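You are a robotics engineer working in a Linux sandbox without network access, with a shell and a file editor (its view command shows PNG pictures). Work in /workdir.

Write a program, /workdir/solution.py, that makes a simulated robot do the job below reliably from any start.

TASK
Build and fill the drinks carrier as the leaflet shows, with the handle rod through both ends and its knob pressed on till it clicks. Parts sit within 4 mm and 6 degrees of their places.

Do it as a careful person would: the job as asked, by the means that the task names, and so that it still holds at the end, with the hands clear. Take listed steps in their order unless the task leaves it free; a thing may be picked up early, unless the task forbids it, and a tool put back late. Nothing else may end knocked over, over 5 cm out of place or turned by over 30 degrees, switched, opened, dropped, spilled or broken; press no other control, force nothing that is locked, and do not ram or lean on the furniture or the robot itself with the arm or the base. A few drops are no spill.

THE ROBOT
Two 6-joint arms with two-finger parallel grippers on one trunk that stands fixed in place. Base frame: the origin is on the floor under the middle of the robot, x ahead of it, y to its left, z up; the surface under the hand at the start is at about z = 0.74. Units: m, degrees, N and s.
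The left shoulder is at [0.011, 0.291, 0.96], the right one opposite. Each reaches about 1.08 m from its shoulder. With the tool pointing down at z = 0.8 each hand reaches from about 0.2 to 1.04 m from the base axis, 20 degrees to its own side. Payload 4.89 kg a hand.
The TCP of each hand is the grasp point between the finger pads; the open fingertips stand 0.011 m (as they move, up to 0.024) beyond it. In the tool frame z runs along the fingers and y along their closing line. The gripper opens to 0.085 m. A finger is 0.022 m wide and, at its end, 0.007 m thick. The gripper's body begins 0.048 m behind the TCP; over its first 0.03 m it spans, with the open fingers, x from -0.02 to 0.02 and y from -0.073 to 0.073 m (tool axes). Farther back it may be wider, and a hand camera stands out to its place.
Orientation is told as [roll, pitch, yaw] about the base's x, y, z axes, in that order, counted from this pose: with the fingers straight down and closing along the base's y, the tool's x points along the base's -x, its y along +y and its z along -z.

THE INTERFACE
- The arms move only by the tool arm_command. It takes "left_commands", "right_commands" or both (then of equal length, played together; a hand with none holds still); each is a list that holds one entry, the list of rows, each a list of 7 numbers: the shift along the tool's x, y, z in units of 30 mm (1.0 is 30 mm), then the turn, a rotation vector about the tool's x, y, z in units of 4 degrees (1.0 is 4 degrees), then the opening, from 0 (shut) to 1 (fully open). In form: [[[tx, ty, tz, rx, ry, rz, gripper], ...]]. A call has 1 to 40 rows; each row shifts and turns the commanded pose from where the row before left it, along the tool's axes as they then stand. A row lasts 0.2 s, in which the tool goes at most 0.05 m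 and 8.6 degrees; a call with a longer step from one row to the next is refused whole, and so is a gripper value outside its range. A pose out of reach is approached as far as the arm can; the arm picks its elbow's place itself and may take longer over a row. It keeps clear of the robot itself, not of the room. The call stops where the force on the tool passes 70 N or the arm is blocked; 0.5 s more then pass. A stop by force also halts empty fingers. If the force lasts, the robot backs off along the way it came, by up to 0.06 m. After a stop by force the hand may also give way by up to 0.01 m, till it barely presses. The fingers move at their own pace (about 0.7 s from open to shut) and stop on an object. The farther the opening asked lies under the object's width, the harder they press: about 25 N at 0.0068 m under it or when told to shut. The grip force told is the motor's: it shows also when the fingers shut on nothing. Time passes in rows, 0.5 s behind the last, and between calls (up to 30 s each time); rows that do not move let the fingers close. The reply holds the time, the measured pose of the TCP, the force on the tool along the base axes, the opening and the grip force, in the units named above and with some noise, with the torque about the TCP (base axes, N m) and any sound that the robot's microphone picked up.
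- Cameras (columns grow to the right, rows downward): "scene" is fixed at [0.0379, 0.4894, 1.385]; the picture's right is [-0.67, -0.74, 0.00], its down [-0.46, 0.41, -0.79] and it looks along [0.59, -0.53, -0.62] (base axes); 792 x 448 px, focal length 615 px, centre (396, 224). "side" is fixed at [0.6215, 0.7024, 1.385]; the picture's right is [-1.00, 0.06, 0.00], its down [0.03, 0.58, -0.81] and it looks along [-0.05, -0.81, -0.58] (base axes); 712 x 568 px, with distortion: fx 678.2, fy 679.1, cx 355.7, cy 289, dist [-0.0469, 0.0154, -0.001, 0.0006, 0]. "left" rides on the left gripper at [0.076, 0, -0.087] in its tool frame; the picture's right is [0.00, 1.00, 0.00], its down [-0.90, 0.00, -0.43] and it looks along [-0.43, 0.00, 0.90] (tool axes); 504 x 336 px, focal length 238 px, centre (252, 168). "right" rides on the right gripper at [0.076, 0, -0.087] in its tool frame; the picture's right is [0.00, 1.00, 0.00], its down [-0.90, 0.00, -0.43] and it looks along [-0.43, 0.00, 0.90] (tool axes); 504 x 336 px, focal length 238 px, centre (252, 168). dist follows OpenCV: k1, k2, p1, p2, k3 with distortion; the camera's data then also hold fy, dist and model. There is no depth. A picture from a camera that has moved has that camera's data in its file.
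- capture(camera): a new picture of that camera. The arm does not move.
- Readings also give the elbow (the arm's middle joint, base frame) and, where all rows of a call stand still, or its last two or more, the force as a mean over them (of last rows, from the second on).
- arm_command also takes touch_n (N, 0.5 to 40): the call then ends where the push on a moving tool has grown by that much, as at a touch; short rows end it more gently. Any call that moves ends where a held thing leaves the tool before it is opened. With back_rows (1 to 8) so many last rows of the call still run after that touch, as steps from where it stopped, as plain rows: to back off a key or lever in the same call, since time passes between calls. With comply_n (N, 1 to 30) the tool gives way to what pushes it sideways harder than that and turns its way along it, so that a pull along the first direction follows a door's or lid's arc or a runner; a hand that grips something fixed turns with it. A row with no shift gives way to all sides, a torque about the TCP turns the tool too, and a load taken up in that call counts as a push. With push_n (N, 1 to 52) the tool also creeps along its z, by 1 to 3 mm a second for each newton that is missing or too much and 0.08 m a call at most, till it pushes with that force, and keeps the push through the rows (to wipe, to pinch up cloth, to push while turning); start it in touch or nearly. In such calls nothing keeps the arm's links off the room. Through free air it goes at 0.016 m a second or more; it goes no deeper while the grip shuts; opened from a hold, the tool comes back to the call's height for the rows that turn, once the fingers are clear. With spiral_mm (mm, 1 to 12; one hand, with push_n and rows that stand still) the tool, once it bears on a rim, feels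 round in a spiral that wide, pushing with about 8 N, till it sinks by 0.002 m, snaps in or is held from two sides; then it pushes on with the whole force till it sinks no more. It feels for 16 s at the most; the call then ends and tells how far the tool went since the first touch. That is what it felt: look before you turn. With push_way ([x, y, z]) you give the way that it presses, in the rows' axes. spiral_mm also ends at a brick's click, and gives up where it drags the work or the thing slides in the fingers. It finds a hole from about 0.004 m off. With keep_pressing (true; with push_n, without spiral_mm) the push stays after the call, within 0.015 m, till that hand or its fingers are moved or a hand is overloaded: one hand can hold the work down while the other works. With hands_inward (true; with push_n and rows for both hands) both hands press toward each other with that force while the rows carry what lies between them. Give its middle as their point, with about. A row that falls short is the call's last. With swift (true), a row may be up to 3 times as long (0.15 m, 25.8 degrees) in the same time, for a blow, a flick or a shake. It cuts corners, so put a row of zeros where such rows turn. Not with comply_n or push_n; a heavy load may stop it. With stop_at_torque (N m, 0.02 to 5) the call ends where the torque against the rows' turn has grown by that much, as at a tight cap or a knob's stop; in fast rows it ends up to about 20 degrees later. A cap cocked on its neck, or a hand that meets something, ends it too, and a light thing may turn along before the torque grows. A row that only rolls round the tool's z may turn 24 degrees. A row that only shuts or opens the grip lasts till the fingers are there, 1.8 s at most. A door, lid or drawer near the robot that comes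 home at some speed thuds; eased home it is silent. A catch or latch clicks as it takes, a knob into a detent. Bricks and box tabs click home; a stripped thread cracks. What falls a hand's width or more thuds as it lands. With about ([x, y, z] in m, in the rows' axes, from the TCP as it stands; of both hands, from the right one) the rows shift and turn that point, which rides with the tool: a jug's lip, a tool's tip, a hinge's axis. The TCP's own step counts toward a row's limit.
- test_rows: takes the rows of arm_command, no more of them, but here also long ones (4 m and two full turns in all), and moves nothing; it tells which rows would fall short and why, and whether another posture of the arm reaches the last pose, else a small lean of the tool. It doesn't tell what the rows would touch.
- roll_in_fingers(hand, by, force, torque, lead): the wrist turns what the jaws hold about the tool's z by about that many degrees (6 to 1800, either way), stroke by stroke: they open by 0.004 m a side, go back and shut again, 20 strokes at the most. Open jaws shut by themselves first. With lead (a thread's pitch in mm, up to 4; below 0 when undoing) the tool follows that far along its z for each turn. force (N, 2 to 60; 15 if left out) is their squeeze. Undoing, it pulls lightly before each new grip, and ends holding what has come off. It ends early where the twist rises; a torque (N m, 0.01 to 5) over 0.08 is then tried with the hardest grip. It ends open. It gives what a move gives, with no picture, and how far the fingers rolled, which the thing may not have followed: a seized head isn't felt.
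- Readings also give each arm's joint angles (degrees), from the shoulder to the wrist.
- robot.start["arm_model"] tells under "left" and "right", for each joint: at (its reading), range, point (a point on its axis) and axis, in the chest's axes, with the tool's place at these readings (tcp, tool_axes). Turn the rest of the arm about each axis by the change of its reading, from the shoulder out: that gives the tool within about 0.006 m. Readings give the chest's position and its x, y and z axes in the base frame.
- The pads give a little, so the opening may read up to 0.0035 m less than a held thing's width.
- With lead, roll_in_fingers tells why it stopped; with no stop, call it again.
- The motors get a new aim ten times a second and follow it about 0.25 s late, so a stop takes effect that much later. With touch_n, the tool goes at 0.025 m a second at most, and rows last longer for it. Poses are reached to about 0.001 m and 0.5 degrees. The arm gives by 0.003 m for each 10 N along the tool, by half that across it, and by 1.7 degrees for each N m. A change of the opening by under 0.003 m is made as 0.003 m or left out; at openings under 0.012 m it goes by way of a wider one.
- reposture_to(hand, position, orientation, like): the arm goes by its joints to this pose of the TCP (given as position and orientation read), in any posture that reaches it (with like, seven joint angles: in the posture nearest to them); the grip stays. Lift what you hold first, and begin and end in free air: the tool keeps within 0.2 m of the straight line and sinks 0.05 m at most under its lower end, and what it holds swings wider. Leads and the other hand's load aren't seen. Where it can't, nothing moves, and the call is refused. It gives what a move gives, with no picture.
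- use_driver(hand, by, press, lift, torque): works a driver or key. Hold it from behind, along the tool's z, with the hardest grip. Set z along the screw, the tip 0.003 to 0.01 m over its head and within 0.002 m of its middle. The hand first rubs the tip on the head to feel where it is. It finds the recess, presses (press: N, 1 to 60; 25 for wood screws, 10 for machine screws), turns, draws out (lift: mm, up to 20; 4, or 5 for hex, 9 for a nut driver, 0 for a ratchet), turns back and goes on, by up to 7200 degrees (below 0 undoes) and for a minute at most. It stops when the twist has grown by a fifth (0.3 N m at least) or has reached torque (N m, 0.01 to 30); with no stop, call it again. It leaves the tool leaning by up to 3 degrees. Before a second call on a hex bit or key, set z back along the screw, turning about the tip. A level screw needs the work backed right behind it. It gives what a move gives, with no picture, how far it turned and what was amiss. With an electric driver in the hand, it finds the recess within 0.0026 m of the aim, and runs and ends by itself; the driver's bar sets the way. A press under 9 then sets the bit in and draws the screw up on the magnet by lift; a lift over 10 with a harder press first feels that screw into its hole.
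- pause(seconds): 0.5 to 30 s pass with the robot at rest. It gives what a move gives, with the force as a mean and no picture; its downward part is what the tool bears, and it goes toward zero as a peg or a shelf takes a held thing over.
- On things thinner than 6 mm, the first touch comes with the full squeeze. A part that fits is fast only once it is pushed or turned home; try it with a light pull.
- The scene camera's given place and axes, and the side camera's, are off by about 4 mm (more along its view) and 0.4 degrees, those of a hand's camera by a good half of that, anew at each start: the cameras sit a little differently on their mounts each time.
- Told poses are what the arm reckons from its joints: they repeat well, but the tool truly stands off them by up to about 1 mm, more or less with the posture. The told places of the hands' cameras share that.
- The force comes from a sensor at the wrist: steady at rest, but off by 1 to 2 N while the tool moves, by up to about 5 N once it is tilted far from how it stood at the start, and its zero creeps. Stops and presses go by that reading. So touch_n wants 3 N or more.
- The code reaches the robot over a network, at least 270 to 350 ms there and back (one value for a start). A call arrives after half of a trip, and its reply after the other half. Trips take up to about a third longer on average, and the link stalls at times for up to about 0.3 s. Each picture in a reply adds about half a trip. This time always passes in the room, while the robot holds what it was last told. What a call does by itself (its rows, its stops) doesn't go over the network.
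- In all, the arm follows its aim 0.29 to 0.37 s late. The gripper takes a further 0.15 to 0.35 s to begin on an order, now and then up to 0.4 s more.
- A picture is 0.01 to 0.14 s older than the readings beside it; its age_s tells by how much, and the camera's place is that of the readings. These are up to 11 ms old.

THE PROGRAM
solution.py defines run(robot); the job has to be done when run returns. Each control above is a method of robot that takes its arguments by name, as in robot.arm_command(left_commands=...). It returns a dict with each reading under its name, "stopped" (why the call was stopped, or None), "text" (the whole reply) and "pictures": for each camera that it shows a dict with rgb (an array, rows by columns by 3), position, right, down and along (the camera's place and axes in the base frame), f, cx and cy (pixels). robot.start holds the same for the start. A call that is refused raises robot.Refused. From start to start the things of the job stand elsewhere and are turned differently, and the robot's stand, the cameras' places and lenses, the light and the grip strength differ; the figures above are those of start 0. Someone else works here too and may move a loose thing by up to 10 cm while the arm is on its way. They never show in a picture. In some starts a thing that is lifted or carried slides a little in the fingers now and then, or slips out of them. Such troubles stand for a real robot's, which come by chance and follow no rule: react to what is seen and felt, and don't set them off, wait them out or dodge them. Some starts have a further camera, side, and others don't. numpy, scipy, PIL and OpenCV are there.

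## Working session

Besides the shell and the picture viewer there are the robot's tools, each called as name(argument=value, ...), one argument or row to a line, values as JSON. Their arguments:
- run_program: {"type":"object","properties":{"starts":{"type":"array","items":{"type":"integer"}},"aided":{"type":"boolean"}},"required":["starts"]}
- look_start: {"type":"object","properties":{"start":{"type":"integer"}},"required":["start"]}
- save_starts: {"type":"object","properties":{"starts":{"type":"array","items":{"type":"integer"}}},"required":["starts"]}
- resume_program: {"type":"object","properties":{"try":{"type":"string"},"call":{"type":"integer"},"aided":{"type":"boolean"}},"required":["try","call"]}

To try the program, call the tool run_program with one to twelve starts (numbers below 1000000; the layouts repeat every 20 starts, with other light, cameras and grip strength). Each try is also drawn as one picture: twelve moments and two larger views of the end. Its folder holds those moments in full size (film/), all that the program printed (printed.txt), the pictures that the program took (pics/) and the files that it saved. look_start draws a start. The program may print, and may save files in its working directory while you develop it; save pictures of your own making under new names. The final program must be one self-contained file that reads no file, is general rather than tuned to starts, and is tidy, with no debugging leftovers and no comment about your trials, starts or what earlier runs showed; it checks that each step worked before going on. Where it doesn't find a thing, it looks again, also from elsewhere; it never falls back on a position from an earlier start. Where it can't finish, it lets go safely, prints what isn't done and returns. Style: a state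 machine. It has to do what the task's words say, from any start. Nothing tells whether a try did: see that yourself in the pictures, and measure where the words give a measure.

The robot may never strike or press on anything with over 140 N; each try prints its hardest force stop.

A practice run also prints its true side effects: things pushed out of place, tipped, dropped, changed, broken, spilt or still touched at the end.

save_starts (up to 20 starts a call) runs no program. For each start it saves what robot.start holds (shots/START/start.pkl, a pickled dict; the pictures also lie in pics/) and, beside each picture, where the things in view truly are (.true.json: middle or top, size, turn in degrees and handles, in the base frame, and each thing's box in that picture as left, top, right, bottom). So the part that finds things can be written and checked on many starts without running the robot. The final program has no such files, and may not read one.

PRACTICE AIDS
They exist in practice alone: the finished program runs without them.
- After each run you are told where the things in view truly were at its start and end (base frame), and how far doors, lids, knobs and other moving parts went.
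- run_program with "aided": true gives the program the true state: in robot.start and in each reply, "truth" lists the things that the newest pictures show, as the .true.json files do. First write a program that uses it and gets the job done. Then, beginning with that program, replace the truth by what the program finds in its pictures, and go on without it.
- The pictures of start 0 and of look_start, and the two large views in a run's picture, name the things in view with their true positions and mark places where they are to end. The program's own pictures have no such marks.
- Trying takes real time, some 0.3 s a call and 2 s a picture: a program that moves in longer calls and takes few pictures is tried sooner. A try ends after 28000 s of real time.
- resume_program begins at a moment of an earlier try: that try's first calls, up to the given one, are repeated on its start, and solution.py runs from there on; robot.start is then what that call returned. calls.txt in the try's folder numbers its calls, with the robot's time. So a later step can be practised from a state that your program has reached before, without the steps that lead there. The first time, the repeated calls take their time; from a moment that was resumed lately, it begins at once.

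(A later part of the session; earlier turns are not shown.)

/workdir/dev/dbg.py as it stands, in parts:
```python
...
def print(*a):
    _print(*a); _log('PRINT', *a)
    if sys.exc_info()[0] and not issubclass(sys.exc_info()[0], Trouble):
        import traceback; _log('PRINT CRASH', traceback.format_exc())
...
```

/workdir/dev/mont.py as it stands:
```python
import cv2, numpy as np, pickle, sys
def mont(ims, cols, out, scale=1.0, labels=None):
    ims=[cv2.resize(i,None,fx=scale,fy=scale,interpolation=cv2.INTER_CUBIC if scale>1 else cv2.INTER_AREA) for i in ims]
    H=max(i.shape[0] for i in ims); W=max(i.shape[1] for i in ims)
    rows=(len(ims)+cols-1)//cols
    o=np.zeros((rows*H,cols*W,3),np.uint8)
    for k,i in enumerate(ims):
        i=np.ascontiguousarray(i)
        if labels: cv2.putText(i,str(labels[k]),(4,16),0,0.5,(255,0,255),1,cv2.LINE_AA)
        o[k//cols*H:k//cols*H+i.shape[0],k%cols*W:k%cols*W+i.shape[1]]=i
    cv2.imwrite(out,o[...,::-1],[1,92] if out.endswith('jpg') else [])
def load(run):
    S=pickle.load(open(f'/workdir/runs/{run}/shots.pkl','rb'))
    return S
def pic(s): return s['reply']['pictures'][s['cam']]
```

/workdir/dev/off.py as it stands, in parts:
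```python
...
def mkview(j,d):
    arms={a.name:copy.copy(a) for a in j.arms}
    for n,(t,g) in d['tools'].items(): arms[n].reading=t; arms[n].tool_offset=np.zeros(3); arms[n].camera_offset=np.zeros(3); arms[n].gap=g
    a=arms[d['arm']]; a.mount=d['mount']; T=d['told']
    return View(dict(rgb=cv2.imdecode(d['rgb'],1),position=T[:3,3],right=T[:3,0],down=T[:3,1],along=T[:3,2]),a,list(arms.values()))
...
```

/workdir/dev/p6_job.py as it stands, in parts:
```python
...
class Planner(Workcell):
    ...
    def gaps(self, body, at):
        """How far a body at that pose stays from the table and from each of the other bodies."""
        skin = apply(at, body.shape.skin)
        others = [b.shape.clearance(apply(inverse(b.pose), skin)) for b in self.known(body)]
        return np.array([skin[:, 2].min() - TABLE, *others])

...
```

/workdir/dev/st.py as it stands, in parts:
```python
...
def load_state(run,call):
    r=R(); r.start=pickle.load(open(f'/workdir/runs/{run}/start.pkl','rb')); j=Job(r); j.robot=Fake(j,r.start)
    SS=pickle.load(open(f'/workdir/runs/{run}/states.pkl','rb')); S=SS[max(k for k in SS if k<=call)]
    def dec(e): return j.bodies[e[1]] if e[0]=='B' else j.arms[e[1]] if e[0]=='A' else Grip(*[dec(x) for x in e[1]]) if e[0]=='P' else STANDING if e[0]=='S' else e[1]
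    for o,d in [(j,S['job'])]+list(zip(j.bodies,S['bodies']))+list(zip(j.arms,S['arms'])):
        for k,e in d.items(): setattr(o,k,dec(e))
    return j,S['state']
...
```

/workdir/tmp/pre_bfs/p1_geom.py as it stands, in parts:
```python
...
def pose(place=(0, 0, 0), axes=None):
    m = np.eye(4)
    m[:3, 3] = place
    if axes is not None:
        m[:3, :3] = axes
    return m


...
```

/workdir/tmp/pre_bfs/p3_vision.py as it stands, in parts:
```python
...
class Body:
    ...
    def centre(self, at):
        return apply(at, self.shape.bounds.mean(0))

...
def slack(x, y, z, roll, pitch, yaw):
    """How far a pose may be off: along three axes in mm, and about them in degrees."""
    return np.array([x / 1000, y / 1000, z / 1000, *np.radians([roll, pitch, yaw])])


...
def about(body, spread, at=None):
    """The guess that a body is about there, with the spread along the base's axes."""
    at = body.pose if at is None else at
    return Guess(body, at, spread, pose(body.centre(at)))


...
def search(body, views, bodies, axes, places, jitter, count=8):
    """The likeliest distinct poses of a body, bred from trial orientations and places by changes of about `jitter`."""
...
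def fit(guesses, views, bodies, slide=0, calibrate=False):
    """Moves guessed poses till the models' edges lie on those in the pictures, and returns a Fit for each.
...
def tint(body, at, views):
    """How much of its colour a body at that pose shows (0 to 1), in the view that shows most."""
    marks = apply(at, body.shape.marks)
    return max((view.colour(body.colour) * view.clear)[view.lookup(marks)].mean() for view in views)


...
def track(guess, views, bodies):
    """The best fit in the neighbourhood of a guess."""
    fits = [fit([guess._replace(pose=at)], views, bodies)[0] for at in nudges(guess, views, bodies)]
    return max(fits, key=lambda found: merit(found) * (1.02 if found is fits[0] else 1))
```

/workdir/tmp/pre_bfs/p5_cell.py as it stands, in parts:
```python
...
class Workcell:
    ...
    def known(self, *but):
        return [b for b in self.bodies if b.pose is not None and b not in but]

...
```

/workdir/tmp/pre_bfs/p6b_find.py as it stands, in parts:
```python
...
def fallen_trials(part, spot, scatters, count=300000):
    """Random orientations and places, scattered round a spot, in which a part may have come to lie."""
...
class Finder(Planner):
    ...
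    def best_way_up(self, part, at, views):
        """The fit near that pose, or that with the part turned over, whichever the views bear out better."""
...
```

```bash
cd /workdir/dev; cat p1_geom.py p2_models.py; cat off.py st.py resume.py inject.sh dbg.py ev.sh
```

```text
"""Builds and fills the drinks carrier.

The leaflet's order is kept: short divider, long divider, two zobo and two kunu bottles crosswise, handle rod, knob.
Each thing has a model, whose edges are fitted to the pictures of the hands' cameras. One hand carries a part while
the other watches it on its way in. The state machine is the class Job, at the end of the file; for each part it runs

    choose > fetch > grasp > carry > align <> advance > insert (the knob: back_rod > press) > release > verify

and a step that fails leads through recover to a new survey of the table.
"""

import bisect
import collections
import contextlib
import functools
import itertools

import cv2
import numpy as np
from scipy.spatial import ConvexHull
from scipy.spatial.transform import Rotation

X, Y, Z = np.eye(3)
DOWN = np.diag([-1.0, 1.0, -1.0])
FAR = 0.06


# ---------------------------------------------------------------- poses (4 x 4 matrices)

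def pose(place=(0, 0, 0), axes=None):
    m = np.eye(4)
    m[:3, 3] = place
    if axes is not None:
        m[:3, :3] = axes
    return m


def turn(axis, degrees):
    return Rotation.from_rotvec(np.radians(degrees) * np.asarray(axis, float)).as_matrix()


def spin(axis, degrees):
    return pose(axes=turn(axis, degrees))


def inverse(m):
    return pose(-m[:3, :3].T @ m[:3, 3], m[:3, :3].T)


def apply(m, points):
    return np.asarray(points, float) @ m[:3, :3].T + m[:3, 3]


def shifted(m, by):
    return pose(by) @ m


def twist(six):
    return pose(six[:3], Rotation.from_rotvec(six[3:]).as_matrix())


def difference(a, b):
    """The shift and rotation vector, in a's axes, that lead from pose a to pose b."""
    m = inverse(a) @ b
    return np.concatenate([m[:3, 3], Rotation.from_matrix(m[:3, :3]).as_rotvec()])


def apart(a, b):
    """Distance (m) and angle (degrees) between two poses."""
    d = difference(a, b)
    return np.linalg.norm(d[:3]), np.degrees(np.linalg.norm(d[3:]))


def unit(v):
    return v / np.maximum(np.linalg.norm(v, axis=-1, keepdims=True), 1e-12)


def heading(v):
    return np.degrees(np.arctan2(v[1], v[0]))


def wrap(degrees):
    return (degrees + 180.0) % 360.0 - 180.0


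def upright(x, y, z, yaw):
    return pose((x, y, z), turn(Z, yaw))


def slid(old, new, normal):
    """The pose nearest to `new` that `old` can come to by sliding on a plane with that normal."""
    angle = Rotation.from_matrix(new[:3, :3] @ old[:3, :3].T).as_rotvec(degrees=True) @ normal
    shift = (new - old)[:3, 3]
    return pose(old[:3, 3] + shift - (shift @ normal) * normal, turn(normal, angle) @ old[:3, :3])


def lying(x, y, z, yaw):
    """A pose whose z axis is level and heads for yaw."""
    return upright(x, y, z, yaw) @ spin(Y, 90)


# ---------------------------------------------------------------- shapes

def corners(xs, ys, zs):
    return np.array(list(itertools.product(xs, ys, zs)), float)


def ring(radius, z, count=12):
    a = (np.arange(count) + 0.5) * 2 * np.pi / count
    return np.stack([radius * np.cos(a), radius * np.sin(a), np.full(count, z)], 1)


class Shape:
    """Convex solids for hiding and clearance, the edges that a picture shows, and marks that show the colour."""

    def __init__(self, spacing=0.003):
        self.spacing = spacing
        self.solids, self.hulls, self.profiles = [], [], []
        self.points, self.tangents = np.zeros((0, 3)), np.zeros((0, 3))
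        self.marks = np.zeros((0, 3))

    def solid(self, vertices):
        hull = ConvexHull(vertices)
        self.hulls.append(hull)
        self.solids.append(np.unique(np.round(hull.equations, 6), axis=0))

    def edge(self, *chain):
        chain = np.array(chain, float)
        run = np.concatenate([[0], np.cumsum(np.linalg.norm(np.diff(chain, axis=0), axis=1))])
        count = max(1, int(run[-1] / self.spacing))
        at = (np.arange(count) + 0.5) * run[-1] / count
        piece = np.searchsorted(run, at) - 1
        along = unit(chain[piece + 1] - chain[piece])
        self.points = np.vstack([self.points, chain[piece] + along * (at - run[piece])[:, None]])
        self.tangents = np.vstack([self.tangents, along])

    def box(self, xs, ys, zs, edges=True):
        c = corners(xs, ys, zs)
        self.solid(c)
        if edges:
            for i, bit in itertools.product(range(8), (1, 2, 4)):
                if not i & bit:
                    self.edge(c[i], c[i | bit])

    def lathe(self, profile):
        """A convex body of revolution about z, from (z, radius) pairs with z rising."""
        self.solid(np.vstack([ring(r, z, 16) for z, r in profile]))
        self.profiles.append(np.array(profile, float))

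    def circle(self, z, radius):
        points = ring(radius, z, 32)
        self.edge(*points, points[0])

    def outline(self, eye):
        """Points and tangents of all edges as seen from eye; hidden ones are still among them."""
        points, tangents = [self.points], [self.tangents]
        reach, bearing = max(np.hypot(eye[0], eye[1]), 1e-9), np.arctan2(eye[1], eye[0])
        for profile in self.profiles:
            slopes = np.diff(profile[:, 1]) / np.diff(profile[:, 0])
            for (z0, r0), (z1, r1), slope in zip(profile, profile[1:], slopes):
                cosine = (r0 + slope * (eye[2] - z0)) / reach
                count = int((z1 - z0) / self.spacing + 0.5)
                if abs(cosine) < 1 and count:
                    for a in bearing + np.array([-1, 1]) * np.arccos(cosine):
                        ends = np.array([[r * np.cos(a), r * np.sin(a), z] for z, r in ((z0, r0), (z1, r1))])
                        points.append(ends[0] + np.outer((np.arange(count) + 0.5) / count, ends[1] - ends[0]))
                        tangents.append(np.tile(unit(ends[1] - ends[0]), (count, 1)))
            for i, (z, r) in enumerate(profile):
                rim = ring(r, z, max(8, int(2 * np.pi * r / self.spacing)))
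                out, sight = rim * [1, 1, 0] / r, eye - rim
                below = -sight[:, 2] if i == 0 else (sight * (out - slopes[i - 1] * Z)).sum(1)
                above = sight[:, 2] if i == len(slopes) else (sight * (out - slopes[i] * Z)).sum(1)
                sharp = (i == 0 and abs(slopes[0]) < 0.4) or (i == len(slopes) and abs(slopes[-1]) < 0.4)
                seen = ((below > 0) | (above > 0)) if sharp else ((below > 0) != (above > 0))
                points.append(rim[seen])
                tangents.append(np.cross(Z, out[seen]))
        return np.vstack(points), np.vstack(tangents)

    def hides(self, eye, points, grown):
        """Which of the points the solids, grown by that much, hide from eye."""
        hidden = np.zeros(len(points), bool)
        rays = points - eye
        for planes in self.solids:
            start = planes[:, :3] @ eye + planes[:, 3] - grown
            rate = rays @ planes[:, :3].T
            t = -start / np.where(np.abs(rate) < 1e-12, 1e-12, rate)
            enter = np.where(rate < -1e-12, t, 0).max(1)
            leave = np.where(rate >= -1e-12, t, 1).min(1)
            hidden |= np.maximum(enter, 0) < np.minimum(leave, 1)
        return hidden

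    def clearance(self, points, radii=0.0):
        """A lower bound, up to FAR, of the distance from the solids to the nearest of these spheres."""
        radii = np.broadcast_to(radii, len(points))
        near = np.maximum(self.bounds[0] - points, points - self.bounds[1]).max(1) - radii < FAR
        if not near.any():
            return FAR
        points, radii = points[near], radii[near]
        return min(FAR, *(((points @ p[:, :3].T + p[:, 3]).max(1) - radii).min() for p in self.solids))

    def vertices(self):
        return np.vstack([hull.points[hull.vertices] for hull in self.hulls])

    def bounds(self):
        return np.array([self.vertices.min(0), self.vertices.max(0)])

    def landmarks(self):
        """Points that pin a pose down, but for the spin of a round shape."""
        return self.bounds * Z if self.profiles else corners(*self.bounds.T)[[0, 3, 5, 6]]

    def aspects(self):
        """Directions all round and, for each, some of the edge points that show from there, with their tangents."""
        heights, bearings = np.linspace(-0.995, 0.995, 200), 2.39996 * np.arange(200)
        widths = np.sqrt(1 - heights ** 2)
        directions = np.column_stack([widths * np.cos(bearings), widths * np.sin(bearings), heights])
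        found = []
        for eye in self.bounds.mean(0) + 0.42 * directions:
            points, tangents = self.outline(eye)
            end_on = np.abs((tangents * unit(eye - points)).sum(1)) >= 0.93
            shown = np.flatnonzero(~self.hides(eye, points, -0.0004) & ~end_on)
            some = shown[np.linspace(0, len(shown) - 1, 47 if np.ptp(self.bounds) < 0.2 else 101).astype(int)]
            found.append((points[some], tangents[some]))
        return directions, *np.array(found, np.float32).transpose(1, 0, 3, 2)

    def skin(self):
        """Points some 7 mm apart on the solids' surfaces."""
        found = [self.vertices]
        for hull in self.hulls:
            for a, b, c in hull.points[hull.simplices]:
                n = int(max(np.linalg.norm(b - a), np.linalg.norm(c - a), np.linalg.norm(c - b)) / 0.007) + 1
                i, j = np.triu_indices(n + 1)
                found.append(a + np.outer(i / n, b - a) + np.outer(1 - j / n, c - a))
        found = np.vstack(found)
        return found[np.unique(np.round(found / 0.006), axis=0, return_index=True)[1]]


# ---------------------------------------------------------------- the things of the job

TABLE = 0.74
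BOARD_TOP = 0.009
HALF_LENGTH, HALF_WIDTH, WALL, RIM, FLOOR = 0.079, 0.073, 0.008, 0.05, 0.008
HOLE_HEIGHT, HOLE_RADIUS, CREST_RADIUS = 0.1503, 0.0087, 0.0188
CELL = np.array([0.037, 0.034, 0.0])
DIVIDER_HEIGHT, DIVIDER_THICKNESS = 0.06, 0.006
BOTTLE_HEIGHT, BOTTLE_RADIUS, CAP_RADIUS = 0.1215, 0.026, 0.0146
SHAFT, PEG, HEAD, KNOB, KNOB_RADIUS = 0.16, 0.012, 0.018, 0.022, 0.014


def carrier_shape():
    """x runs along the rod; the origin is in the middle of the underside."""
    s = Shape(0.004)
    outer_x, outer_y = HALF_LENGTH - 0.0003, HALF_WIDTH - 0.0003
    inner_x, inner_y = HALF_LENGTH - WALL, HALF_WIDTH - WALL
    rise = HOLE_HEIGHT - RIM
    first = np.arccos(CREST_RADIUS / np.hypot(outer_y, rise)) - np.arctan2(rise, outer_y)
    arc = np.linspace(first, np.pi - first, 13)
    crest = list(zip(CREST_RADIUS * np.cos(arc), HOLE_HEIGHT + CREST_RADIUS * np.sin(arc)))
    gable = [(outer_y, 0), (outer_y, RIM)] + crest + [(-outer_y, RIM), (-outer_y, 0)]
    s.box((-inner_x, inner_x), (-inner_y, inner_y), (0, FLOOR), edges=False)
    for k in (-1, 1):
        s.solid([(k * x, y, z) for x in (inner_x, outer_x) for y, z in gable])
        s.box((-inner_x, inner_x), (k * inner_y, k * outer_y), (0, RIM), edges=False)
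        s.edge(*[(k * outer_x, y, z) for y, z in gable + gable[:1]])
        s.edge(*[(k * inner_x, y, z) for y, z in gable[1:-1]])
        s.edge((k * inner_x, -inner_y, FLOOR), (k * inner_x, inner_y, FLOOR))
        for y, z in ((outer_y, 0), (outer_y, RIM), (inner_y, RIM), (inner_y, FLOOR)):
            s.edge((-inner_x, k * y, z), (inner_x, k * y, z))
        for x in (inner_x, outer_x):
            hole = [(k * x, y, HOLE_HEIGHT + z) for y, z, _ in ring(HOLE_RADIUS, 0, 32)]
            s.edge(*hole, hole[0])
    s.marks = np.vstack([corners((-0.066, 0.066), (-0.06, 0.06), (0.01, 0.042)),
                         corners((-0.075, 0.075), (-0.008, 0.008), (0.1, 0.13))])
    return s


def board_shape(cradles, inner, height):
    """A board with the divider's stand at +x and cradles, at the given y, at -x."""
    s = Shape(0.005)
    s.box((-0.1498, 0.1498), (-0.1098, 0.1098), (0, BOARD_TOP))
    for k in (-1, 1):
        s.box((0.11 + k * 0.0035, 0.11 + k * 0.0102), (-0.06, 0.06), (BOARD_TOP, 0.021))
        for y in cradles:
            s.box((k * inner - 0.1, k * (inner + 0.004) - 0.1), (y - 0.006, y + 0.006), (BOARD_TOP, height))
    s.marks = corners((-0.138, -0.07, 0.07, 0.138), (-0.098, -0.04, 0.04, 0.098), (BOARD_TOP,))
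    return s


def divider_shape(half, slot_side):
    """x runs along the plate, z up; the slot opens upward (+1) or downward (-1)."""
    s = Shape(0.003)
    h, t, slot = DIVIDER_HEIGHT / 2, DIVIDER_THICKNESS / 2, 0.0036
    s.box((-half, half), (-t, t), (0, -slot_side * h), edges=False)
    for k in (-1, 1):
        s.box((k * slot, k * half), (-t, t), (-h, h), edges=False)
        s.edge((k * half, -t, h), (k * half, t, h))
        for y in (-t, t):
            s.edge((k * half, y, h), (k * half, y, 0.004 - h))
            s.edge((k * slot, y, 0), (k * slot, y, slot_side * (h - 0.004)))
            s.edge((k * 0.006 * (slot_side > 0), y, h), (k * half, y, h))
            s.edge((k * 0.006 * (slot_side < 0), y, -h), (k * (half - 0.004), y, -h))
    s.marks = corners((0.008 - half, -0.02, 0.02, half - 0.008), (0,), (-0.022, 0, 0.022))
    return s


def bottle_shape():
    s = Shape(0.003)
    s.lathe([(0, 0.019), (0.006, BOTTLE_RADIUS), (0.073, BOTTLE_RADIUS), (0.1, 0.0119)])
    s.lathe([(0.1062, CAP_RADIUS), (0.1198, CAP_RADIUS), (BOTTLE_HEIGHT, 0.0134)])
    s.marks = np.vstack([ring(0.009, 0.118, 4), ring(0.009, 0.111, 4)])
    return s


def rod_shape():
    """z runs from the head's inner face to the peg."""
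    s = Shape(0.003)
    s.lathe([(-HEAD, 0.0108), (0.003 - HEAD, 0.0138), (0, 0.0138)])
    s.lathe([(0, 0.008), (SHAFT - 0.0025, 0.008), (SHAFT, 0.0063)])
    s.lathe([(SHAFT, 0.005), (SHAFT + PEG - 0.003, 0.005), (SHAFT + PEG, 0.0032)])
    s.marks = np.linspace((0, 0, -0.012), (0, 0, SHAFT), 10)
    return s


def knob_shape():
    """z points out of the bore; the origin is in its mouth."""
    s = Shape(0.002)
    s.lathe([(-KNOB, 0.0108), (0.003 - KNOB, 0.0138), (0, 0.0138)])
    s.circle(0, 0.0054)
    s.marks = ring(0.007, -KNOB / 2, 6)
    return s


def leaflet_shape():
    """A sheet with nine drawings leans back on a prop, toward +x, from its lower edge on the y axis."""
    s = Shape(0.012)
    at = lambda y, up: np.array([0.5 * up, y, 0.866 * up])
    sheet = [at(-0.21, 0), at(0.21, 0), at(0.21, 0.306), at(-0.21, 0.306)]
    s.solid(sheet + [at(0, 0.153) + 0.02 * X])
    s.solid([corner * [1, 0.65, 1] for corner in sheet] + [(0.193, -0.137, 0), (0.193, 0.137, 0)])
    s.edge(*sheet, sheet[0])
    s.marks = np.array([at(y + dy, up + dup) for y in (-0.135, 0, 0.135) for up in (0.052, 0.137, 0.222)
                        for dy, dup in ((-0.012, -0.01), (0.012, -0.01), (0, 0.008))])
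    return s


def trunk_shape():
    s = Shape()
    s.box((-0.2, 0.2), (-0.56, 0.56), (0.6, 0.8), edges=False)
    for y in (-0.291, 0.291):
        s.solid(np.vstack([ring(0.08, z) for z in (0.8, 1.04)]) + [0.011, y, 0])
    return s


# ---------------------------------------------------------------- the hand

FULL_GAP = 0.085
CAMERA = pose((0.0756, 0, -0.0868), np.stack([Y, unit(np.array([-0.9028, 0, -0.43])),
< truncated lines 362-383 >
...z in inner])
    s.solid([(x, k * y, z) for x in (-0.016, 0.016) for k in (-1, 1)
             for y, z in ((0.022, -0.048), (0.042, -0.08), (0.038, -0.104))])
    s.solid(np.vstack([ring(0.039, -0.102), ring(0.039, -0.2)]))
    s.box((-0.056, -0.03), (-0.018, 0.018), (-0.121, -0.082), edges=False)
    if with_camera:
        s.solid(apply(CAMERA, corners((-0.016, 0.016), (-0.015, 0.015), (-0.024, 0.001))))
        s.solid(apply(CAMERA, corners((-0.006, 0.006), (0, 0.06), (-0.024, -0.012))))
    return s
import sys,time,json,glob,copy,os; sys.path.insert(0,'/workdir/dev')
for _f in ('p1_geom','p2_models','p4_arm','p3_vision','p5_cell','p6_job','p6b_find','p7_states'): exec(compile(open(f'/workdir/dev/{_f}.py').read(),_f,'exec'))
from mont import *
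np.set_printoptions(precision=2,suppress=True,linewidth=200)
class R: pass
_J={}
def job(run):
    if run not in _J:
        r=R(); r.start=pickle.load(open(f'/workdir/runs/{run}/start.pkl','rb')); _J[run]=Job(r)
    return _J[run]
def mkview(j,d):
    arms={a.name:copy.copy(a) for a in j.arms}
    for n,(t,g) in d['tools'].items(): arms[n].reading=t; arms[n].tool_offset=np.zeros(3); arms[n].camera_offset=np.zeros(3); arms[n].gap=g
    a=arms[d['arm']]; a.mount=d['mount']; T=d['told']
    return View(dict(rgb=cv2.imdecode(d['rgb'],1),position=T[:3,3],right=T[:3,0],down=T[:3,1],along=T[:3,2]),a,list(arms.values()))
def view(run,n): return mkview(job(run),pickle.load(open(f'/workdir/runs/{run}/v{n:03d}.pkl','rb')))
def case(run,k):
    j=job(run); d=pickle.load(open(f'/workdir/runs/{run}/f{k:03d}.pkl','rb'))
    B=[copy.copy(b) for b in j.bodies]
    for b,p in zip(B,d['poses']): b.pose=p
    d['body']=B[d['i']]; d['others']=[b for b in B if b is not d['body'] and b.pose is not None]; d['V']=[view(run,v) for v in d['views']]; d['B']=B; d['G']=Guess(d['body'],*d['guess'])
    return d
def cases(pattern,name=''):
    for f in sorted(glob.glob(f'/workdir/runs/{pattern}/f*.pkl')):
        run,k=f.split('/')[-2],int(f[-7:-4])
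        if name in job(run).bodies[pickle.load(open(f,'rb'))['i']].name: yield run,k,case(run,k)
def overlay(v,body,at,others,size=420,dots=True):
    c=v.project(apply(at,body.shape.vertices)); lo,hi=c.min(0),c.max(0); m=np.clip((lo+hi)/2,0,v.arm.size); half=np.clip((hi-lo).max()/2+14,30,170); s=size/2/half
    M=np.array([[s,0,size/2-s*m[0]],[0,s,size/2-s*m[1]]])
    im=cv2.warpAffine((255*(v.rgb/255.)**.7).astype(np.uint8),M,(size,size),flags=cv2.INTER_CUBIC)
    P,uv,n=v.edges_of(body,at,others)
    if len(P) and dots:
        off,w=v.match(uv,n,1.5)
        for p,ww,o in zip(uv,w,off): cv2.circle(im,tuple(np.round((M@[*p,1])*16).astype(int).tolist()),18,(0,60,255) if ww>.2 and abs(o)<1 else (255,0,255),-1,cv2.LINE_AA,4)
    return im
if __name__=='__main__':
    ims=[];L=[]; run=None
    for a in sys.argv[1:]:
        if 'start' in a: run=a; continue
        raw=a.endswith('r'); d=case(run,int(a.rstrip('r')))
        for v in d['V']:
            ims.append(overlay(v,d["body"],d['found'],d['others'],dots=not raw)); L.append(a)
    mont(ims,4 if len(ims)>6 else min(3,len(ims)) if len(ims)!=4 else 2,'/workdir/tmp/a.jpg',1.0 if len(ims)<7 else .9,L)
# loads the job's state at a call of a run, on the kinematic stand-in
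from fake import *
import __main__; __main__.Grip=Grip
def load_state(run,call):
    r=R(); r.start=pickle.load(open(f'/workdir/runs/{run}/start.pkl','rb')); j=Job(r); j.robot=Fake(j,r.start)
    SS=pickle.load(open(f'/workdir/runs/{run}/states.pkl','rb')); S=SS[max(k for k in SS if k<=call)]
    def dec(e): return j.bodies[e[1]] if e[0]=='B' else j.arms[e[1]] if e[0]=='A' else Grip(*[dec(x) for x in e[1]]) if e[0]=='P' else STANDING if e[0]=='S' else e[1]
    for o,d in [(j,S['job'])]+list(zip(j.bodies,S['bodies']))+list(zip(j.arms,S['arms'])):
        for k,e in d.items(): setattr(o,k,dec(e))
    return j,S['state']
def plan_map(j,part,tools=(),name='map',scale=1400):
    im=np.full((800,900,3),255,np.uint8); c=part.middle
    P=lambda p:np.round(np.c_[450-(p[:,1]-c[1])*scale,400-(p[:,0]-c[0])*scale]).astype(np.int32)
    for b in j.known():
        for h in b.shape.hulls: cv2.polylines(im,[cv2.convexHull(P(apply(b.pose,h.points)))],True,(0,0,255) if b is part else (0,0,0))
    for t,g in tools:
        for h in hand_shape(g).hulls: cv2.polylines(im,[cv2.convexHull(P(apply(t,h.points)))],True,(255,0,0))
    cv2.imwrite(f'/workdir/tmp/{name}.png',im)
# resume.py RUN CALL [state]: builds a solution.py that goes on from that call of that run
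import sys,pickle,subprocess,zlib,base64
run,call=sys.argv[1],int(sys.argv[2]); subprocess.run(['/workdir/dev/build.sh'])
S=pickle.load(open(f'/workdir/runs/{run}/states.pkl','rb'))[call]; S['start']=pickle.load(open(f'/workdir/runs/{run}/start.pkl','rb'))
blob=base64.b64encode(zlib.compress(pickle.dumps(S))).decode()
s=open('/workdir/solution.py').read().replace('_RESUME = None',f'import zlib, base64\n_RESUME = {(run,call,sys.argv[3] if len(sys.argv)>3 else None)!r}\n_RESUME_DATA = pickle.loads(zlib.decompress(base64.b64decode("{blob}")))')
open('/workdir/solution.py','w').write(s); print(S['state'])
#!/bin/bash
# inject.sh "dict(divider=1,bottle=.5,rod=1,knob=1)"
cd /workdir/dev; ./build.sh; rm -f ../log.txt; sed -i "s/^_INJECT = None/_INJECT = $1; MOST_TROUBLES = 60/" ../solution.py


# ================================================================ DEBUG (development only)
import pickle, time, os, sys
np.set_printoptions(precision=1, suppress=True, linewidth=200)
_RESUME = None
_INJECT = None
_D = dict(n=0, calls=0, truth=None, fit=None, t=0, last={}, k=0, states={})
def _mm(v): return np.round(np.asarray(v) * 1000, 1)
_LOG = open('log.txt', 'w', buffering=1)
_print = print
def print(*a):
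    _print(*a); _log('PRINT', *a)
    if sys.exc_info()[0] and not issubclass(sys.exc_info()[0], Trouble):
        import traceback; _log('PRINT CRASH', traceback.format_exc())
def _log(*a): _print(f"[{_D['calls']} {_D['t']:.0f}s]", *a, file=_LOG)
class _Robot:
    def __init__(s, r): s.r = r; s.start = r.start; s.Refused = r.Refused; s.seen(r.start)
    def seen(s, reply):
        if reply.get('truth'):
            _D['truth'] = reply['truth']
            for t in reply['truth']:
                old = _D['last'].setdefault(t['name'], [])
                key = (*t['centre'], t['tilt'])
                if old and not any(np.abs(np.subtract(o, key)[:3]).max() < .0015 and abs(o[3] - key[3]) < 2 for o in old):
                    _log('      truth', t['name'], t['centre'], 'yaw', t['yaw'], 'tilt', t['tilt']); old.append(key)
                elif not old: old.append(key)
    def inject(s, k):
        j = _D.get('job'); arm = j and j.arm
        if not _INJECT or not arm or not arm.held or arm.name + '_commands' not in k or j.stage is not None or sys._getframe(4).f_code.co_name not in ('move', 'travel'): return k
        part = arm.held; rng = np.random.default_rng()
        if not hasattr(part, '_left'):
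            part._left = rng.choice([rng.integers(2, 6), rng.integers(6, 10), rng.integers(10, 24)]) if rng.random() < _INJECT.get(part.name.split()[-1], 0) else 1e9
        rows = k[arm.name + '_commands'][0]
        if part._left >= len(rows): part._left -= len(rows); return k
        n = int(part._left); part._left = 1e9; o = min(1, (j.hold.width + .012) / FULL_GAP); still = [0] * 6
        s.r.arm_command(**{arm.name + '_commands': [(rows[:max(0, n - 2)] + [r[:6] + [o] for r in rows[max(0, n - 2):n + 1]] + [still + [o]] * 2)[:40]]}); _D['calls'] += 1
        _log('PRINT INJECTED', part.name, n); s.stop = arm
        return {arm.name + '_commands': [[still + [0]]]}
    def __getattr__(s, name):
        f = getattr(s.r, name)
        def call(**k):
            k = s.inject(k) if name == 'arm_command' else k
            reply = f(**k); _D['calls'] += 1; _D['t'] = reply.get('time', _D['t']); s.seen(reply)
            if s.__dict__.pop('stop', None): reply = {**reply, 'stopped': 'injected'}
            if name == 'test_rows' and 'every row is in reach' not in reply['text']: _log('TEST', reply['text'][:300])
            if name == 'arm_command':
                h = 'left' if 'left_commands' in k else 'right'
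                extra = [l for l in reply['text'].splitlines() if not l.startswith(('left_', 'right_', 'time', 'chest')) and 'joints allow' not in l]
                if reply['stopped'] or extra:
                    _log('  move', h, {a: b for a, b in k.items() if 'commands' not in a}, 'F', reply[h + '_ft_force'], 'gap', reply[h + '_finger_gap'], ' | '.join(extra).split('; the commanded')[0][:260])
            return reply
        return call
def _vdump(v):
    return dict(rgb=cv2.imencode('.png', v.rgb)[1], told=v.told, arm=v.arm.name, mount=v.arm.mount, focal=v.arm.focal, centre=v.arm.centre, tool=v.tool, tools=v._tools)
def _vinit(self, picture, arm, arms, _f=View.__init__):
    _f(self, picture, arm, arms); self._tools = {a.name: (a.pose, a.gap) for a in arms}
View.__init__ = _vinit
def _vid(v):
    if not hasattr(v, '_id'):
        v._id = _D['n']; _D['n'] += 1; pickle.dump(_vdump(v), open(f'v{v._id:03d}.pkl', 'wb'))
    return v._id
def _err(body, at):
    ts = [t for t in (_D['truth'] or []) if t['name'].endswith(body.name)]
    if not ts: return '', None
    c = body.centre(at); t = min(ts, key=lambda t: np.linalg.norm(c - t['centre']))
    return f"err {_mm(c - t['centre'])} tilt {np.degrees(np.arccos(min(1, at[2, 2]))):.1f}/{t['tilt']}", t
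def _report(job, tag, guess, f, views):
    body = guess.body; d = difference(guess.frame, f.pose @ inverse(guess.pose) @ guess.frame); txt, t = _err(body, f.pose)
    _log(f"  {tag}#{_D['k']} {body.name} v{[_vid(v) for v in views]} {f.support:.2f}/{f.count} moved {_mm(d[:3])} {np.degrees(d[3:])}", txt)
    pickle.dump(dict(i=job.bodies.index(body), guess=guess[1:], found=f.pose, views=[_vid(v) for v in views], truth=t,
                     poses=[b.pose for b in job.bodies]), open(f"f{_D['k']:03d}.pkl", 'wb')); _D['k'] += 1
def _track(guess, views, bodies, _f=track):
    f = _f(guess, views, bodies)
    if sys._getframe(1).f_code.co_name == 'locate': _report(_D['job'], 'fit', guess, f, views)
    return f
track = _track
def _wrap(cls, name, before=None, after=None):
    f = getattr(cls, name)
    def g(self, *a, **k):
        if before: before(self, *a, **k)
        r = None
        try:
            r = f(self, *a, **k); return r
        finally:
            if after: after(self, r, *a, **k)
    g.__name__ = name
    setattr(cls, name, g)
def _plan(s, r, part, *a):
    if r:
        t = part.pose @ r.grip.tool
        _log('  plan', r.arm.name, 'grasp', _mm(r.grip.tool[:3, 3]), np.degrees(r.arm.lean_and_yaw(t)), 'room', _mm(s.clearance(r.arm, t, r.grip.opening, [part])))
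_wrap(Job, 'plan_pick', after=_plan)
def _cands(s, r, part, views, *a):
    for f in (r or [])[:3]: _report(s, 'cand', about(part, LOOSE, f.pose), f, views)
    if not r: _log('  no candidates', [_vid(v) for v in views])
_wrap(Job, 'candidates', after=_cands)
def _looked(s, r):
    if s.part.pose is not None and s.arm.held:
        d = difference(s.part.before(s.carrier.pose @ s.seat, s.part.stops[s.stage]), s.part.pose); e = difference(s.arm.pose @ inverse(s.hold.tool), s.part.pose)
        _log('  look', _mm(d[:3]), np.degrees(d[3:]), 'joint', _mm(e[:3]), np.degrees(e[3:]))
_wrap(Job, 'look', after=_looked)
def _felt(s, r, arm, goal, *a, **k):
    d = difference(goal, arm.pose); _log('  feel', arm.name, 'off', _mm(d[:3]), np.round(np.degrees(d[3:]), 2), 'stopped' if r else '')
_wrap(Job, 'feel', after=_felt)
_wrap(Job, 'measure', after=lambda s, r, p, v: _log('  measure', p.name, _mm(p.error)))
_wrap(Job, 'calibrate', after=lambda s, r: _log('  cal', [(_mm(difference(np.eye(4), a.mount)[:3]), _mm(a.tool_offset)) for a in s.arms]))
_wrap(Job, 'retreat', before=lambda s: _log('JAM', s.part.name, 'short', _mm(s.shortfall()), 'F', s.arm.force))
def _noroute(s, r, arm, goal, alone=False):
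    if r is None and sys._getframe(2).f_code.co_name == 'travel' and alone:
        up = lambda t: shifted(t, Z * (1.15 - t[2, 3])); stops = [arm.aim, up(arm.aim), up(goal), goal]; gap = max(arm.gap, arm.opening)
        _log('  noroute', arm.name, [[(int(1000 * s.spacing(arm, t)), int(1000 * s.clearance(arm, t, gap)), int(arm.posture(t)[1])) for t in arm.line(a, b, .08, 30)] for a, b in zip(stops, stops[1:])])
_wrap(Job, 'route', after=_noroute)
def _enc(j, v):
    if isinstance(v, Body): return ('B', j.bodies.index(v))
    if isinstance(v, Arm): return ('A', j.arms.index(v))
    if isinstance(v, Grip): return ('P', [_enc(j, x) for x in v])
    if v is STANDING: return ('S', 0)
    return ('V', list(v) if isinstance(v, list) else v)
def _dec(j, e): return j.bodies[e[1]] if e[0] == 'B' else j.arms[e[1]] if e[0] == 'A' else Grip(*[_dec(j, x) for x in e[1]]) if e[0] == 'P' else STANDING if e[0] == 'S' else e[1]
def _state(j, n):
    _D['job'] = j
    if n not in ('choose', 'advance'): _log(n.upper(), j.part.name if j.part else '', j.stage if n == 'align' else j.arm.name if n == 'carry' else '', f'cpu {time.process_time():.0f}')
    keep = lambda o, ks: {k: _enc(j, getattr(o, k)) for k in ks.split() if hasattr(o, k)}
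    _D['states'].setdefault(_D['calls'], dict(state=n, job=keep(j, 'part arm hold seat stage calibrated inspected site troubles snags jams'), bodies=[keep(b, 'pose last spread seat error searches picks reseats places missed') for b in j.bodies],
                                              arms=[keep(a, 'mount tool_offset camera_offset held grip aim opening reading gap') for a in j.arms]))
    pickle.dump(_D['states'], open('states.pkl', 'wb'))
for _n in 'survey calibrate choose seek fetch grasp carry align advance insert retreat back_rod press release verify recover hand_over push inspect put_down finish give_up'.split():
    _wrap(Job, _n, before=lambda s, n=_n: _state(s, n))
_run = run
def run(robot):
    r = _Robot(robot)
    if _RESUME:
        S = _RESUME_DATA; r.start = S['start']; _D['calls'] = _RESUME[1]
        def survey(j, _f=Job.survey):
            Job.survey = _f
            for o, d in [(j, S['job'])] + list(zip(j.bodies, S['bodies'])) + list(zip(j.arms, S['arms'])):
                for k, e in d.items(): setattr(o, k, _dec(j, e))
            return getattr(j, _RESUME[2] or S['state'])
        Job.survey = survey
    st = {k: v for k, v in r.start.items() if k not in ('pictures', 'truth')}
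    st['pictures'] = {k: {**p, 'rgb': np.zeros(p['rgb'].shape, np.uint8)} for k, p in r.start['pictures'].items()}
    pickle.dump(st, open('start.pkl', 'wb'))
    try: _run(r)
    except Exception:
        import traceback; _print('CRASH'); _log('PRINT CRASH', traceback.format_exc())
#!/bin/bash
# ev.sh RUNPREFIX: troubles and end of each try
for d in $(ls -d /workdir/runs/$1_* | sort -V); do echo "== $(basename $d) $(tail -1 $d/calls.txt)"; grep -h "PRINT\|heard\|noroute\|TEST\|left the tool" $d/log.txt | cut -c1-${2:-150}; done
```

```bash
cd /workdir/dev; grep -n "" ../runs/029_start115/log.txt | sed -n '1,400p' | grep -n -A40 "INJECTED zobo" | cut -c1-200 | head -90
```

```text
147:147:[273 778s] PRINT INJECTED zobo bottle 2
148-148:[274 782s]       truth zobo bottle [0.43, 0.402, 0.81] yaw -84.0 tilt 0
149-149:[274 782s]       truth zobo bottle [0.462, 0.36, 0.774] yaw -41.0 tilt 90
150-150:[274 782s]   move left {} F [1.0, 0.0, 0.3] gap 0.0 
151-151:[274 782s] PRINT carry: the zobo bottle slipped out of the fingers
152-152:[274 782s] RECOVER zobo bottle  cpu 209
153-153:[274 782s] SURVEY zobo bottle  cpu 209
154-154:[283 799s] SEEK zobo bottle  cpu 212
155-155:[292 825s]   no candidates [62, 63, 64, 65, 66, 67, 68]
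156-156:[292 825s] PRINT seek: the zobo bottle is not to be seen
157-157:[292 825s] RECOVER zobo bottle  cpu 229
158-158:[292 825s] SURVEY zobo bottle  cpu 229
159-159:[300 856s] SEEK zobo bottle  cpu 233
160-160:[309 878s]   no candidates [69, 70, 71, 72, 73, 74, 75]
161-161:[309 878s] PRINT seek: the zobo bottle is not to be seen
162-162:[309 878s] RECOVER zobo bottle  cpu 248
163-163:[309 878s] SURVEY zobo bottle  cpu 248
164-164:[317 908s] SEEK zobo bottle  cpu 252
165-165:[327 941s]   no candidates [76, 77, 78, 79, 80, 81, 82]
166-166:[327 941s] PRINT seek: the zobo bottle is not to be seen
167-167:[327 941s] RECOVER zobo bottle  cpu 269
168-168:[327 941s] SURVEY zobo bottle  cpu 269
169-169:[335 972s] SEEK zobo bottle  cpu 272
170-170:[344 994s]   no candidates [83, 84, 85, 86, 87, 88, 89]
171-171:[344 994s] PRINT seek: the zobo bottle is not to be seen
172-172:[344 994s] RECOVER zobo bottle  cpu 286
173-173:[344 994s] SURVEY zobo bottle  cpu 286
174-174:[352 1023s] SEEK zobo bottle  cpu 289
175-175:[361 1046s]   no candidates [90, 91, 92, 93, 94, 95, 96]
176-176:[361 1046s] PRINT seek: the zobo bottle is not to be seen
177-177:[361 1046s] RECOVER zobo bottle  cpu 306
178-178:[361 1046s] SURVEY zobo bottle  cpu 306
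179-179:[369 1080s] GIVE_UP zobo bottle  cpu 310
180-180:[369 1080s] FINISH zobo bottle  cpu 310
181-181:[371 1089s] PRINT Not done: zobo bottle not built in; zobo bottle not built in; kunu bottle not built in; kunu bottle not built in; handle rod not built in; end knob not built in.
```

```bash
cd /workdir/dev; cat > t_115.py <<'E'
from st import *
import off
j,s=load_state('029_start115',283); print(s, j.part.name, j.part.middle, j.part.searches)
for b in j.known(): print(b.name, b.middle)
V=[]
for n in range(62,69):
    d=pickle.load(open(f'/workdir/runs/029_start115/v{n:03d}.pkl','rb')); V.append(cv2.imdecode(d['rgb'],1))
from mont import *
mont(V,3,'/workdir/tmp/a.jpg',1.0,[str(n) for n in range(62,69)])
E
python t_115.py
```

```text
choose zobo bottle [0.46 0.26 0.92] 0
trunk [0.   0.   0.82]
carrier [0.43 0.02 0.82]
leaflet [0.78 0.28 0.87]
handle board [0.43 0.31 0.75]
knob board [ 0.47 -0.21  0.75]
short divider [0.43 0.02 0.78]
long divider [0.43 0.02 0.78]
zobo bottle [0.44 0.4  0.81]
kunu bottle [ 0.48 -0.16  0.81]
kunu bottle [ 0.43 -0.26  0.81]
handle rod [0.33 0.33 0.77]
end knob [ 0.37 -0.19  0.77]
```

View /workdir/tmp/a.jpg

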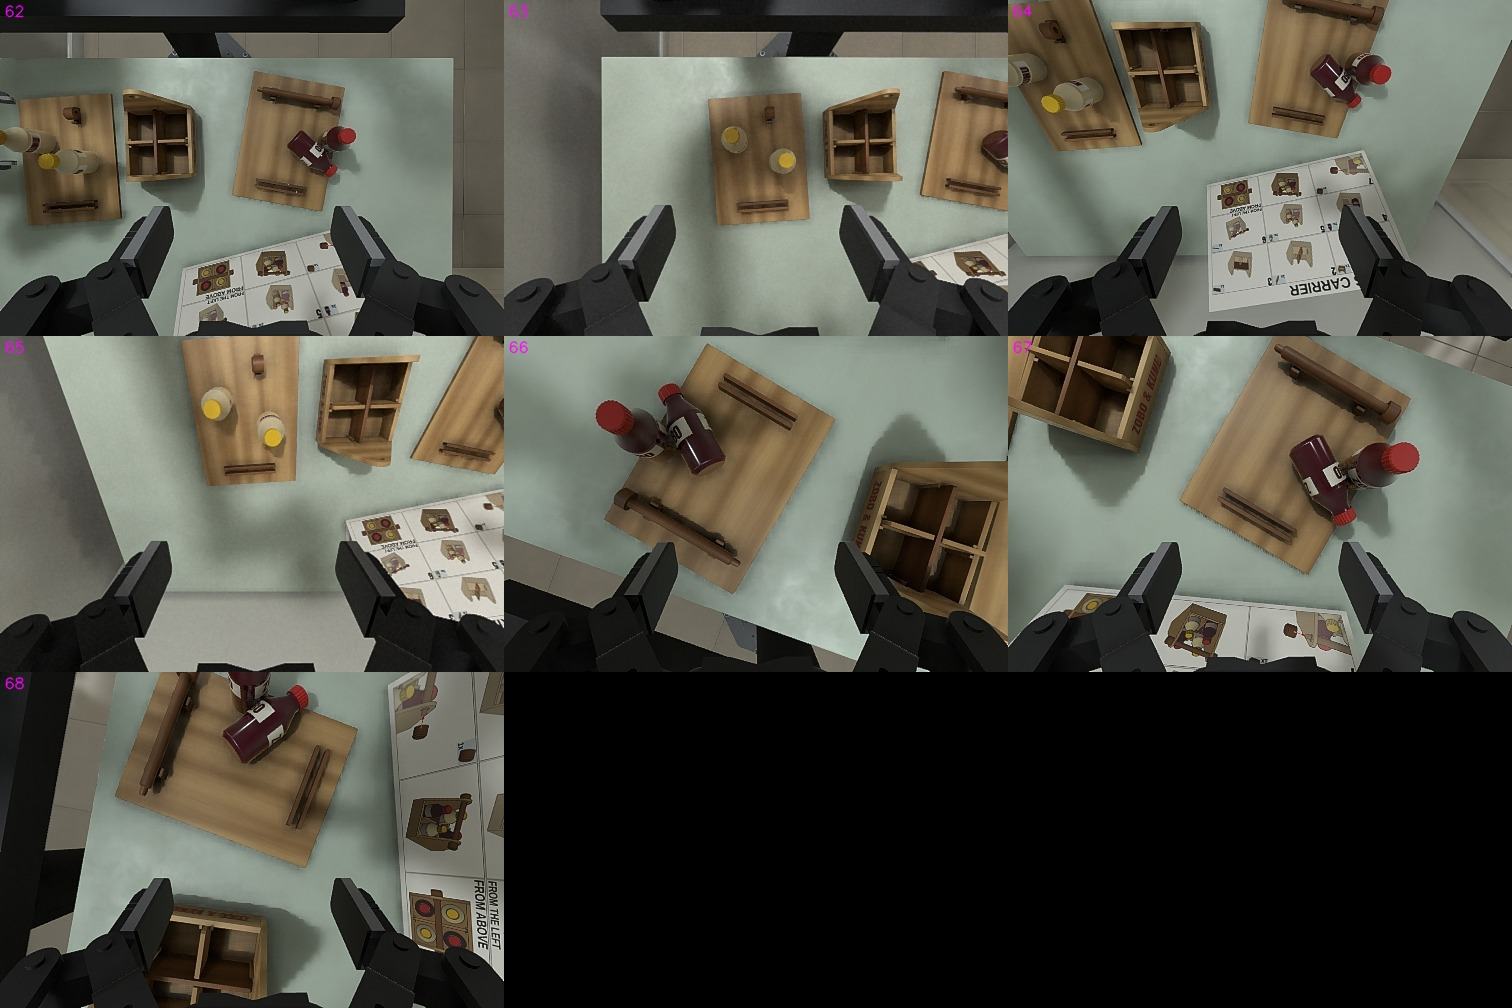

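```bash
cd /workdir/dev; cat > t_115.py <<'E'
from st import *
from off import mkview
np.set_printoptions(precision=4,suppress=True)
j,s=load_state('029_start115',283); p=j.part
V=[mkview(j,pickle.load(open(f'/workdir/runs/029_start115/v{n:03d}.pkl','rb'))) for n in range(62,69)]
tw=[b for b in j.known() if b.name==p.name][0]; print(tw.middle, tw.spread)
f=fit([about(tw,tw.spread/4)],V[:4],j.known())[0]; print('review',f.support,f.count,tw.centre(f.pose))
f=track(about(tw,tw.spread),V,j.known()); print('track',f.support,f.count,tw.centre(f.pose))
g=search(p,V,j.known(),*fallen_trials(p,p.middle,(0.02,.06,.15)),slack(5,5,4,9,9,6))
for at in g:
    f=j.best_way_up(p,at,V); print(p.centre(f.pose),f.pose[2,2],round(f.support,2),f.count,tint(p,f.pose,V),j.gaps(p,f.pose))
E
python t_115.py; grep -n "zobo" ../runs/029_start115/log.txt | head -30 | cut -c1-200
```

```text
[0.4352 0.3972 0.8097] [0.01   0.01   0.0004 0.0017 0.0017 0.0873]
review 0.7889186708650824 254 [0.4305 0.4022 0.8098]
track 0.9 100 [0.4352 0.3972 0.8097]
[0.4623 0.3626 0.7716] 0.1238602153238261 0.9 100 1.0 [-0.0009  0.06    0.06    0.06   -0.0045  0.06    0.06    0.06   -0.0075  0.06    0.06    0.06    0.06  ]
[0.4616 0.3606 0.7723] 0.3754041046837652 0.9 100 1.0 [-0.0124  0.06    0.06    0.06   -0.0045  0.06    0.06    0.06   -0.0064  0.06    0.06    0.06    0.06  ]
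[0.4642 0.366  0.7599] 0.2873673398206728 0.9 100 1.0 [-0.0207  0.06    0.06    0.06   -0.0045  0.06    0.06    0.06   -0.0092  0.06    0.06    0.06    0.06  ]
[0.4648 0.3672 0.7567] 0.5007931272125606 0.9 100 1.0 [-0.0332  0.06    0.06    0.06   -0.0044  0.06    0.06    0.06   -0.0082  0.06    0.06    0.06    0.06  ]
[0.4651 0.3625 0.7768] -0.117384565231361 0.9 100 1.0 [ 0.0097  0.06    0.06    0.06    0.0007  0.06    0.06    0.06   -0.0058  0.06    0.06    0.06    0.06  ]
1:[0 0s]       truth zobo bottle [0.457, 0.265, 0.81] yaw 42.0 tilt 0
136:[260 747s] FETCH zobo bottle  cpu 204
140:[263 756s]   fit#38 zobo bottle v[60] 0.84/125 moved [-2.7  1.   0. ] [0. 0. 0.] err [ 0.8 -0.2 -0.2] tilt 0.0/0
141:[263 756s] GRASP zobo bottle  cpu 207
143:[266 764s]   fit#39 zobo bottle v[61, 60] 0.79/250 moved [0.1 0.4 0.1] [-0. -0. -0.] err [ 0.9  0.2 -0.2] tilt 0.0/0
145:[272 778s]       truth zobo bottle [0.457, 0.264, 0.85] yaw 42.0 tilt 0
146:[272 778s] CARRY zobo bottle left cpu 208
147:[273 778s] PRINT INJECTED zobo bottle 2
148:[274 782s]       truth zobo bottle [0.43, 0.402, 0.81] yaw -84.0 tilt 0
149:[274 782s]       truth zobo bottle [0.462, 0.36, 0.774] yaw -41.0 tilt 90
151:[274 782s] PRINT carry: the zobo bottle slipped out of the fingers
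152:[274 782s] RECOVER zobo bottle  cpu 209
153:[274 782s] SURVEY zobo bottle  cpu 209
154:[283 799s] SEEK zobo bottle  cpu 212
156:[292 825s] PRINT seek: the zobo bottle is not to be seen
157:[292 825s] RECOVER zobo bottle  cpu 229
158:[292 825s] SURVEY zobo bottle  cpu 229
159:[300 856s] SEEK zobo bottle  cpu 233
161:[309 878s] PRINT seek: the zobo bottle is not to be seen
162:[309 878s] RECOVER zobo bottle  cpu 248
163:[309 878s] SURVEY zobo bottle  cpu 248
164:[317 908s] SEEK zobo bottle  cpu 252
166:[327 941s] PRINT seek: the zobo bottle is not to be seen
167:[327 941s] RECOVER zobo bottle  cpu 269
168:[327 941s] SURVEY zobo bottle  cpu 269
169:[335 972s] SEEK zobo bottle  cpu 272
171:[344 994s] PRINT seek: the zobo bottle is not to be seen
172:[344 994s] RECOVER zobo bottle  cpu 286
173:[344 994s] SURVEY zobo bottle  cpu 286
174:[352 1023s] SEEK zobo bottle  cpu 289
```

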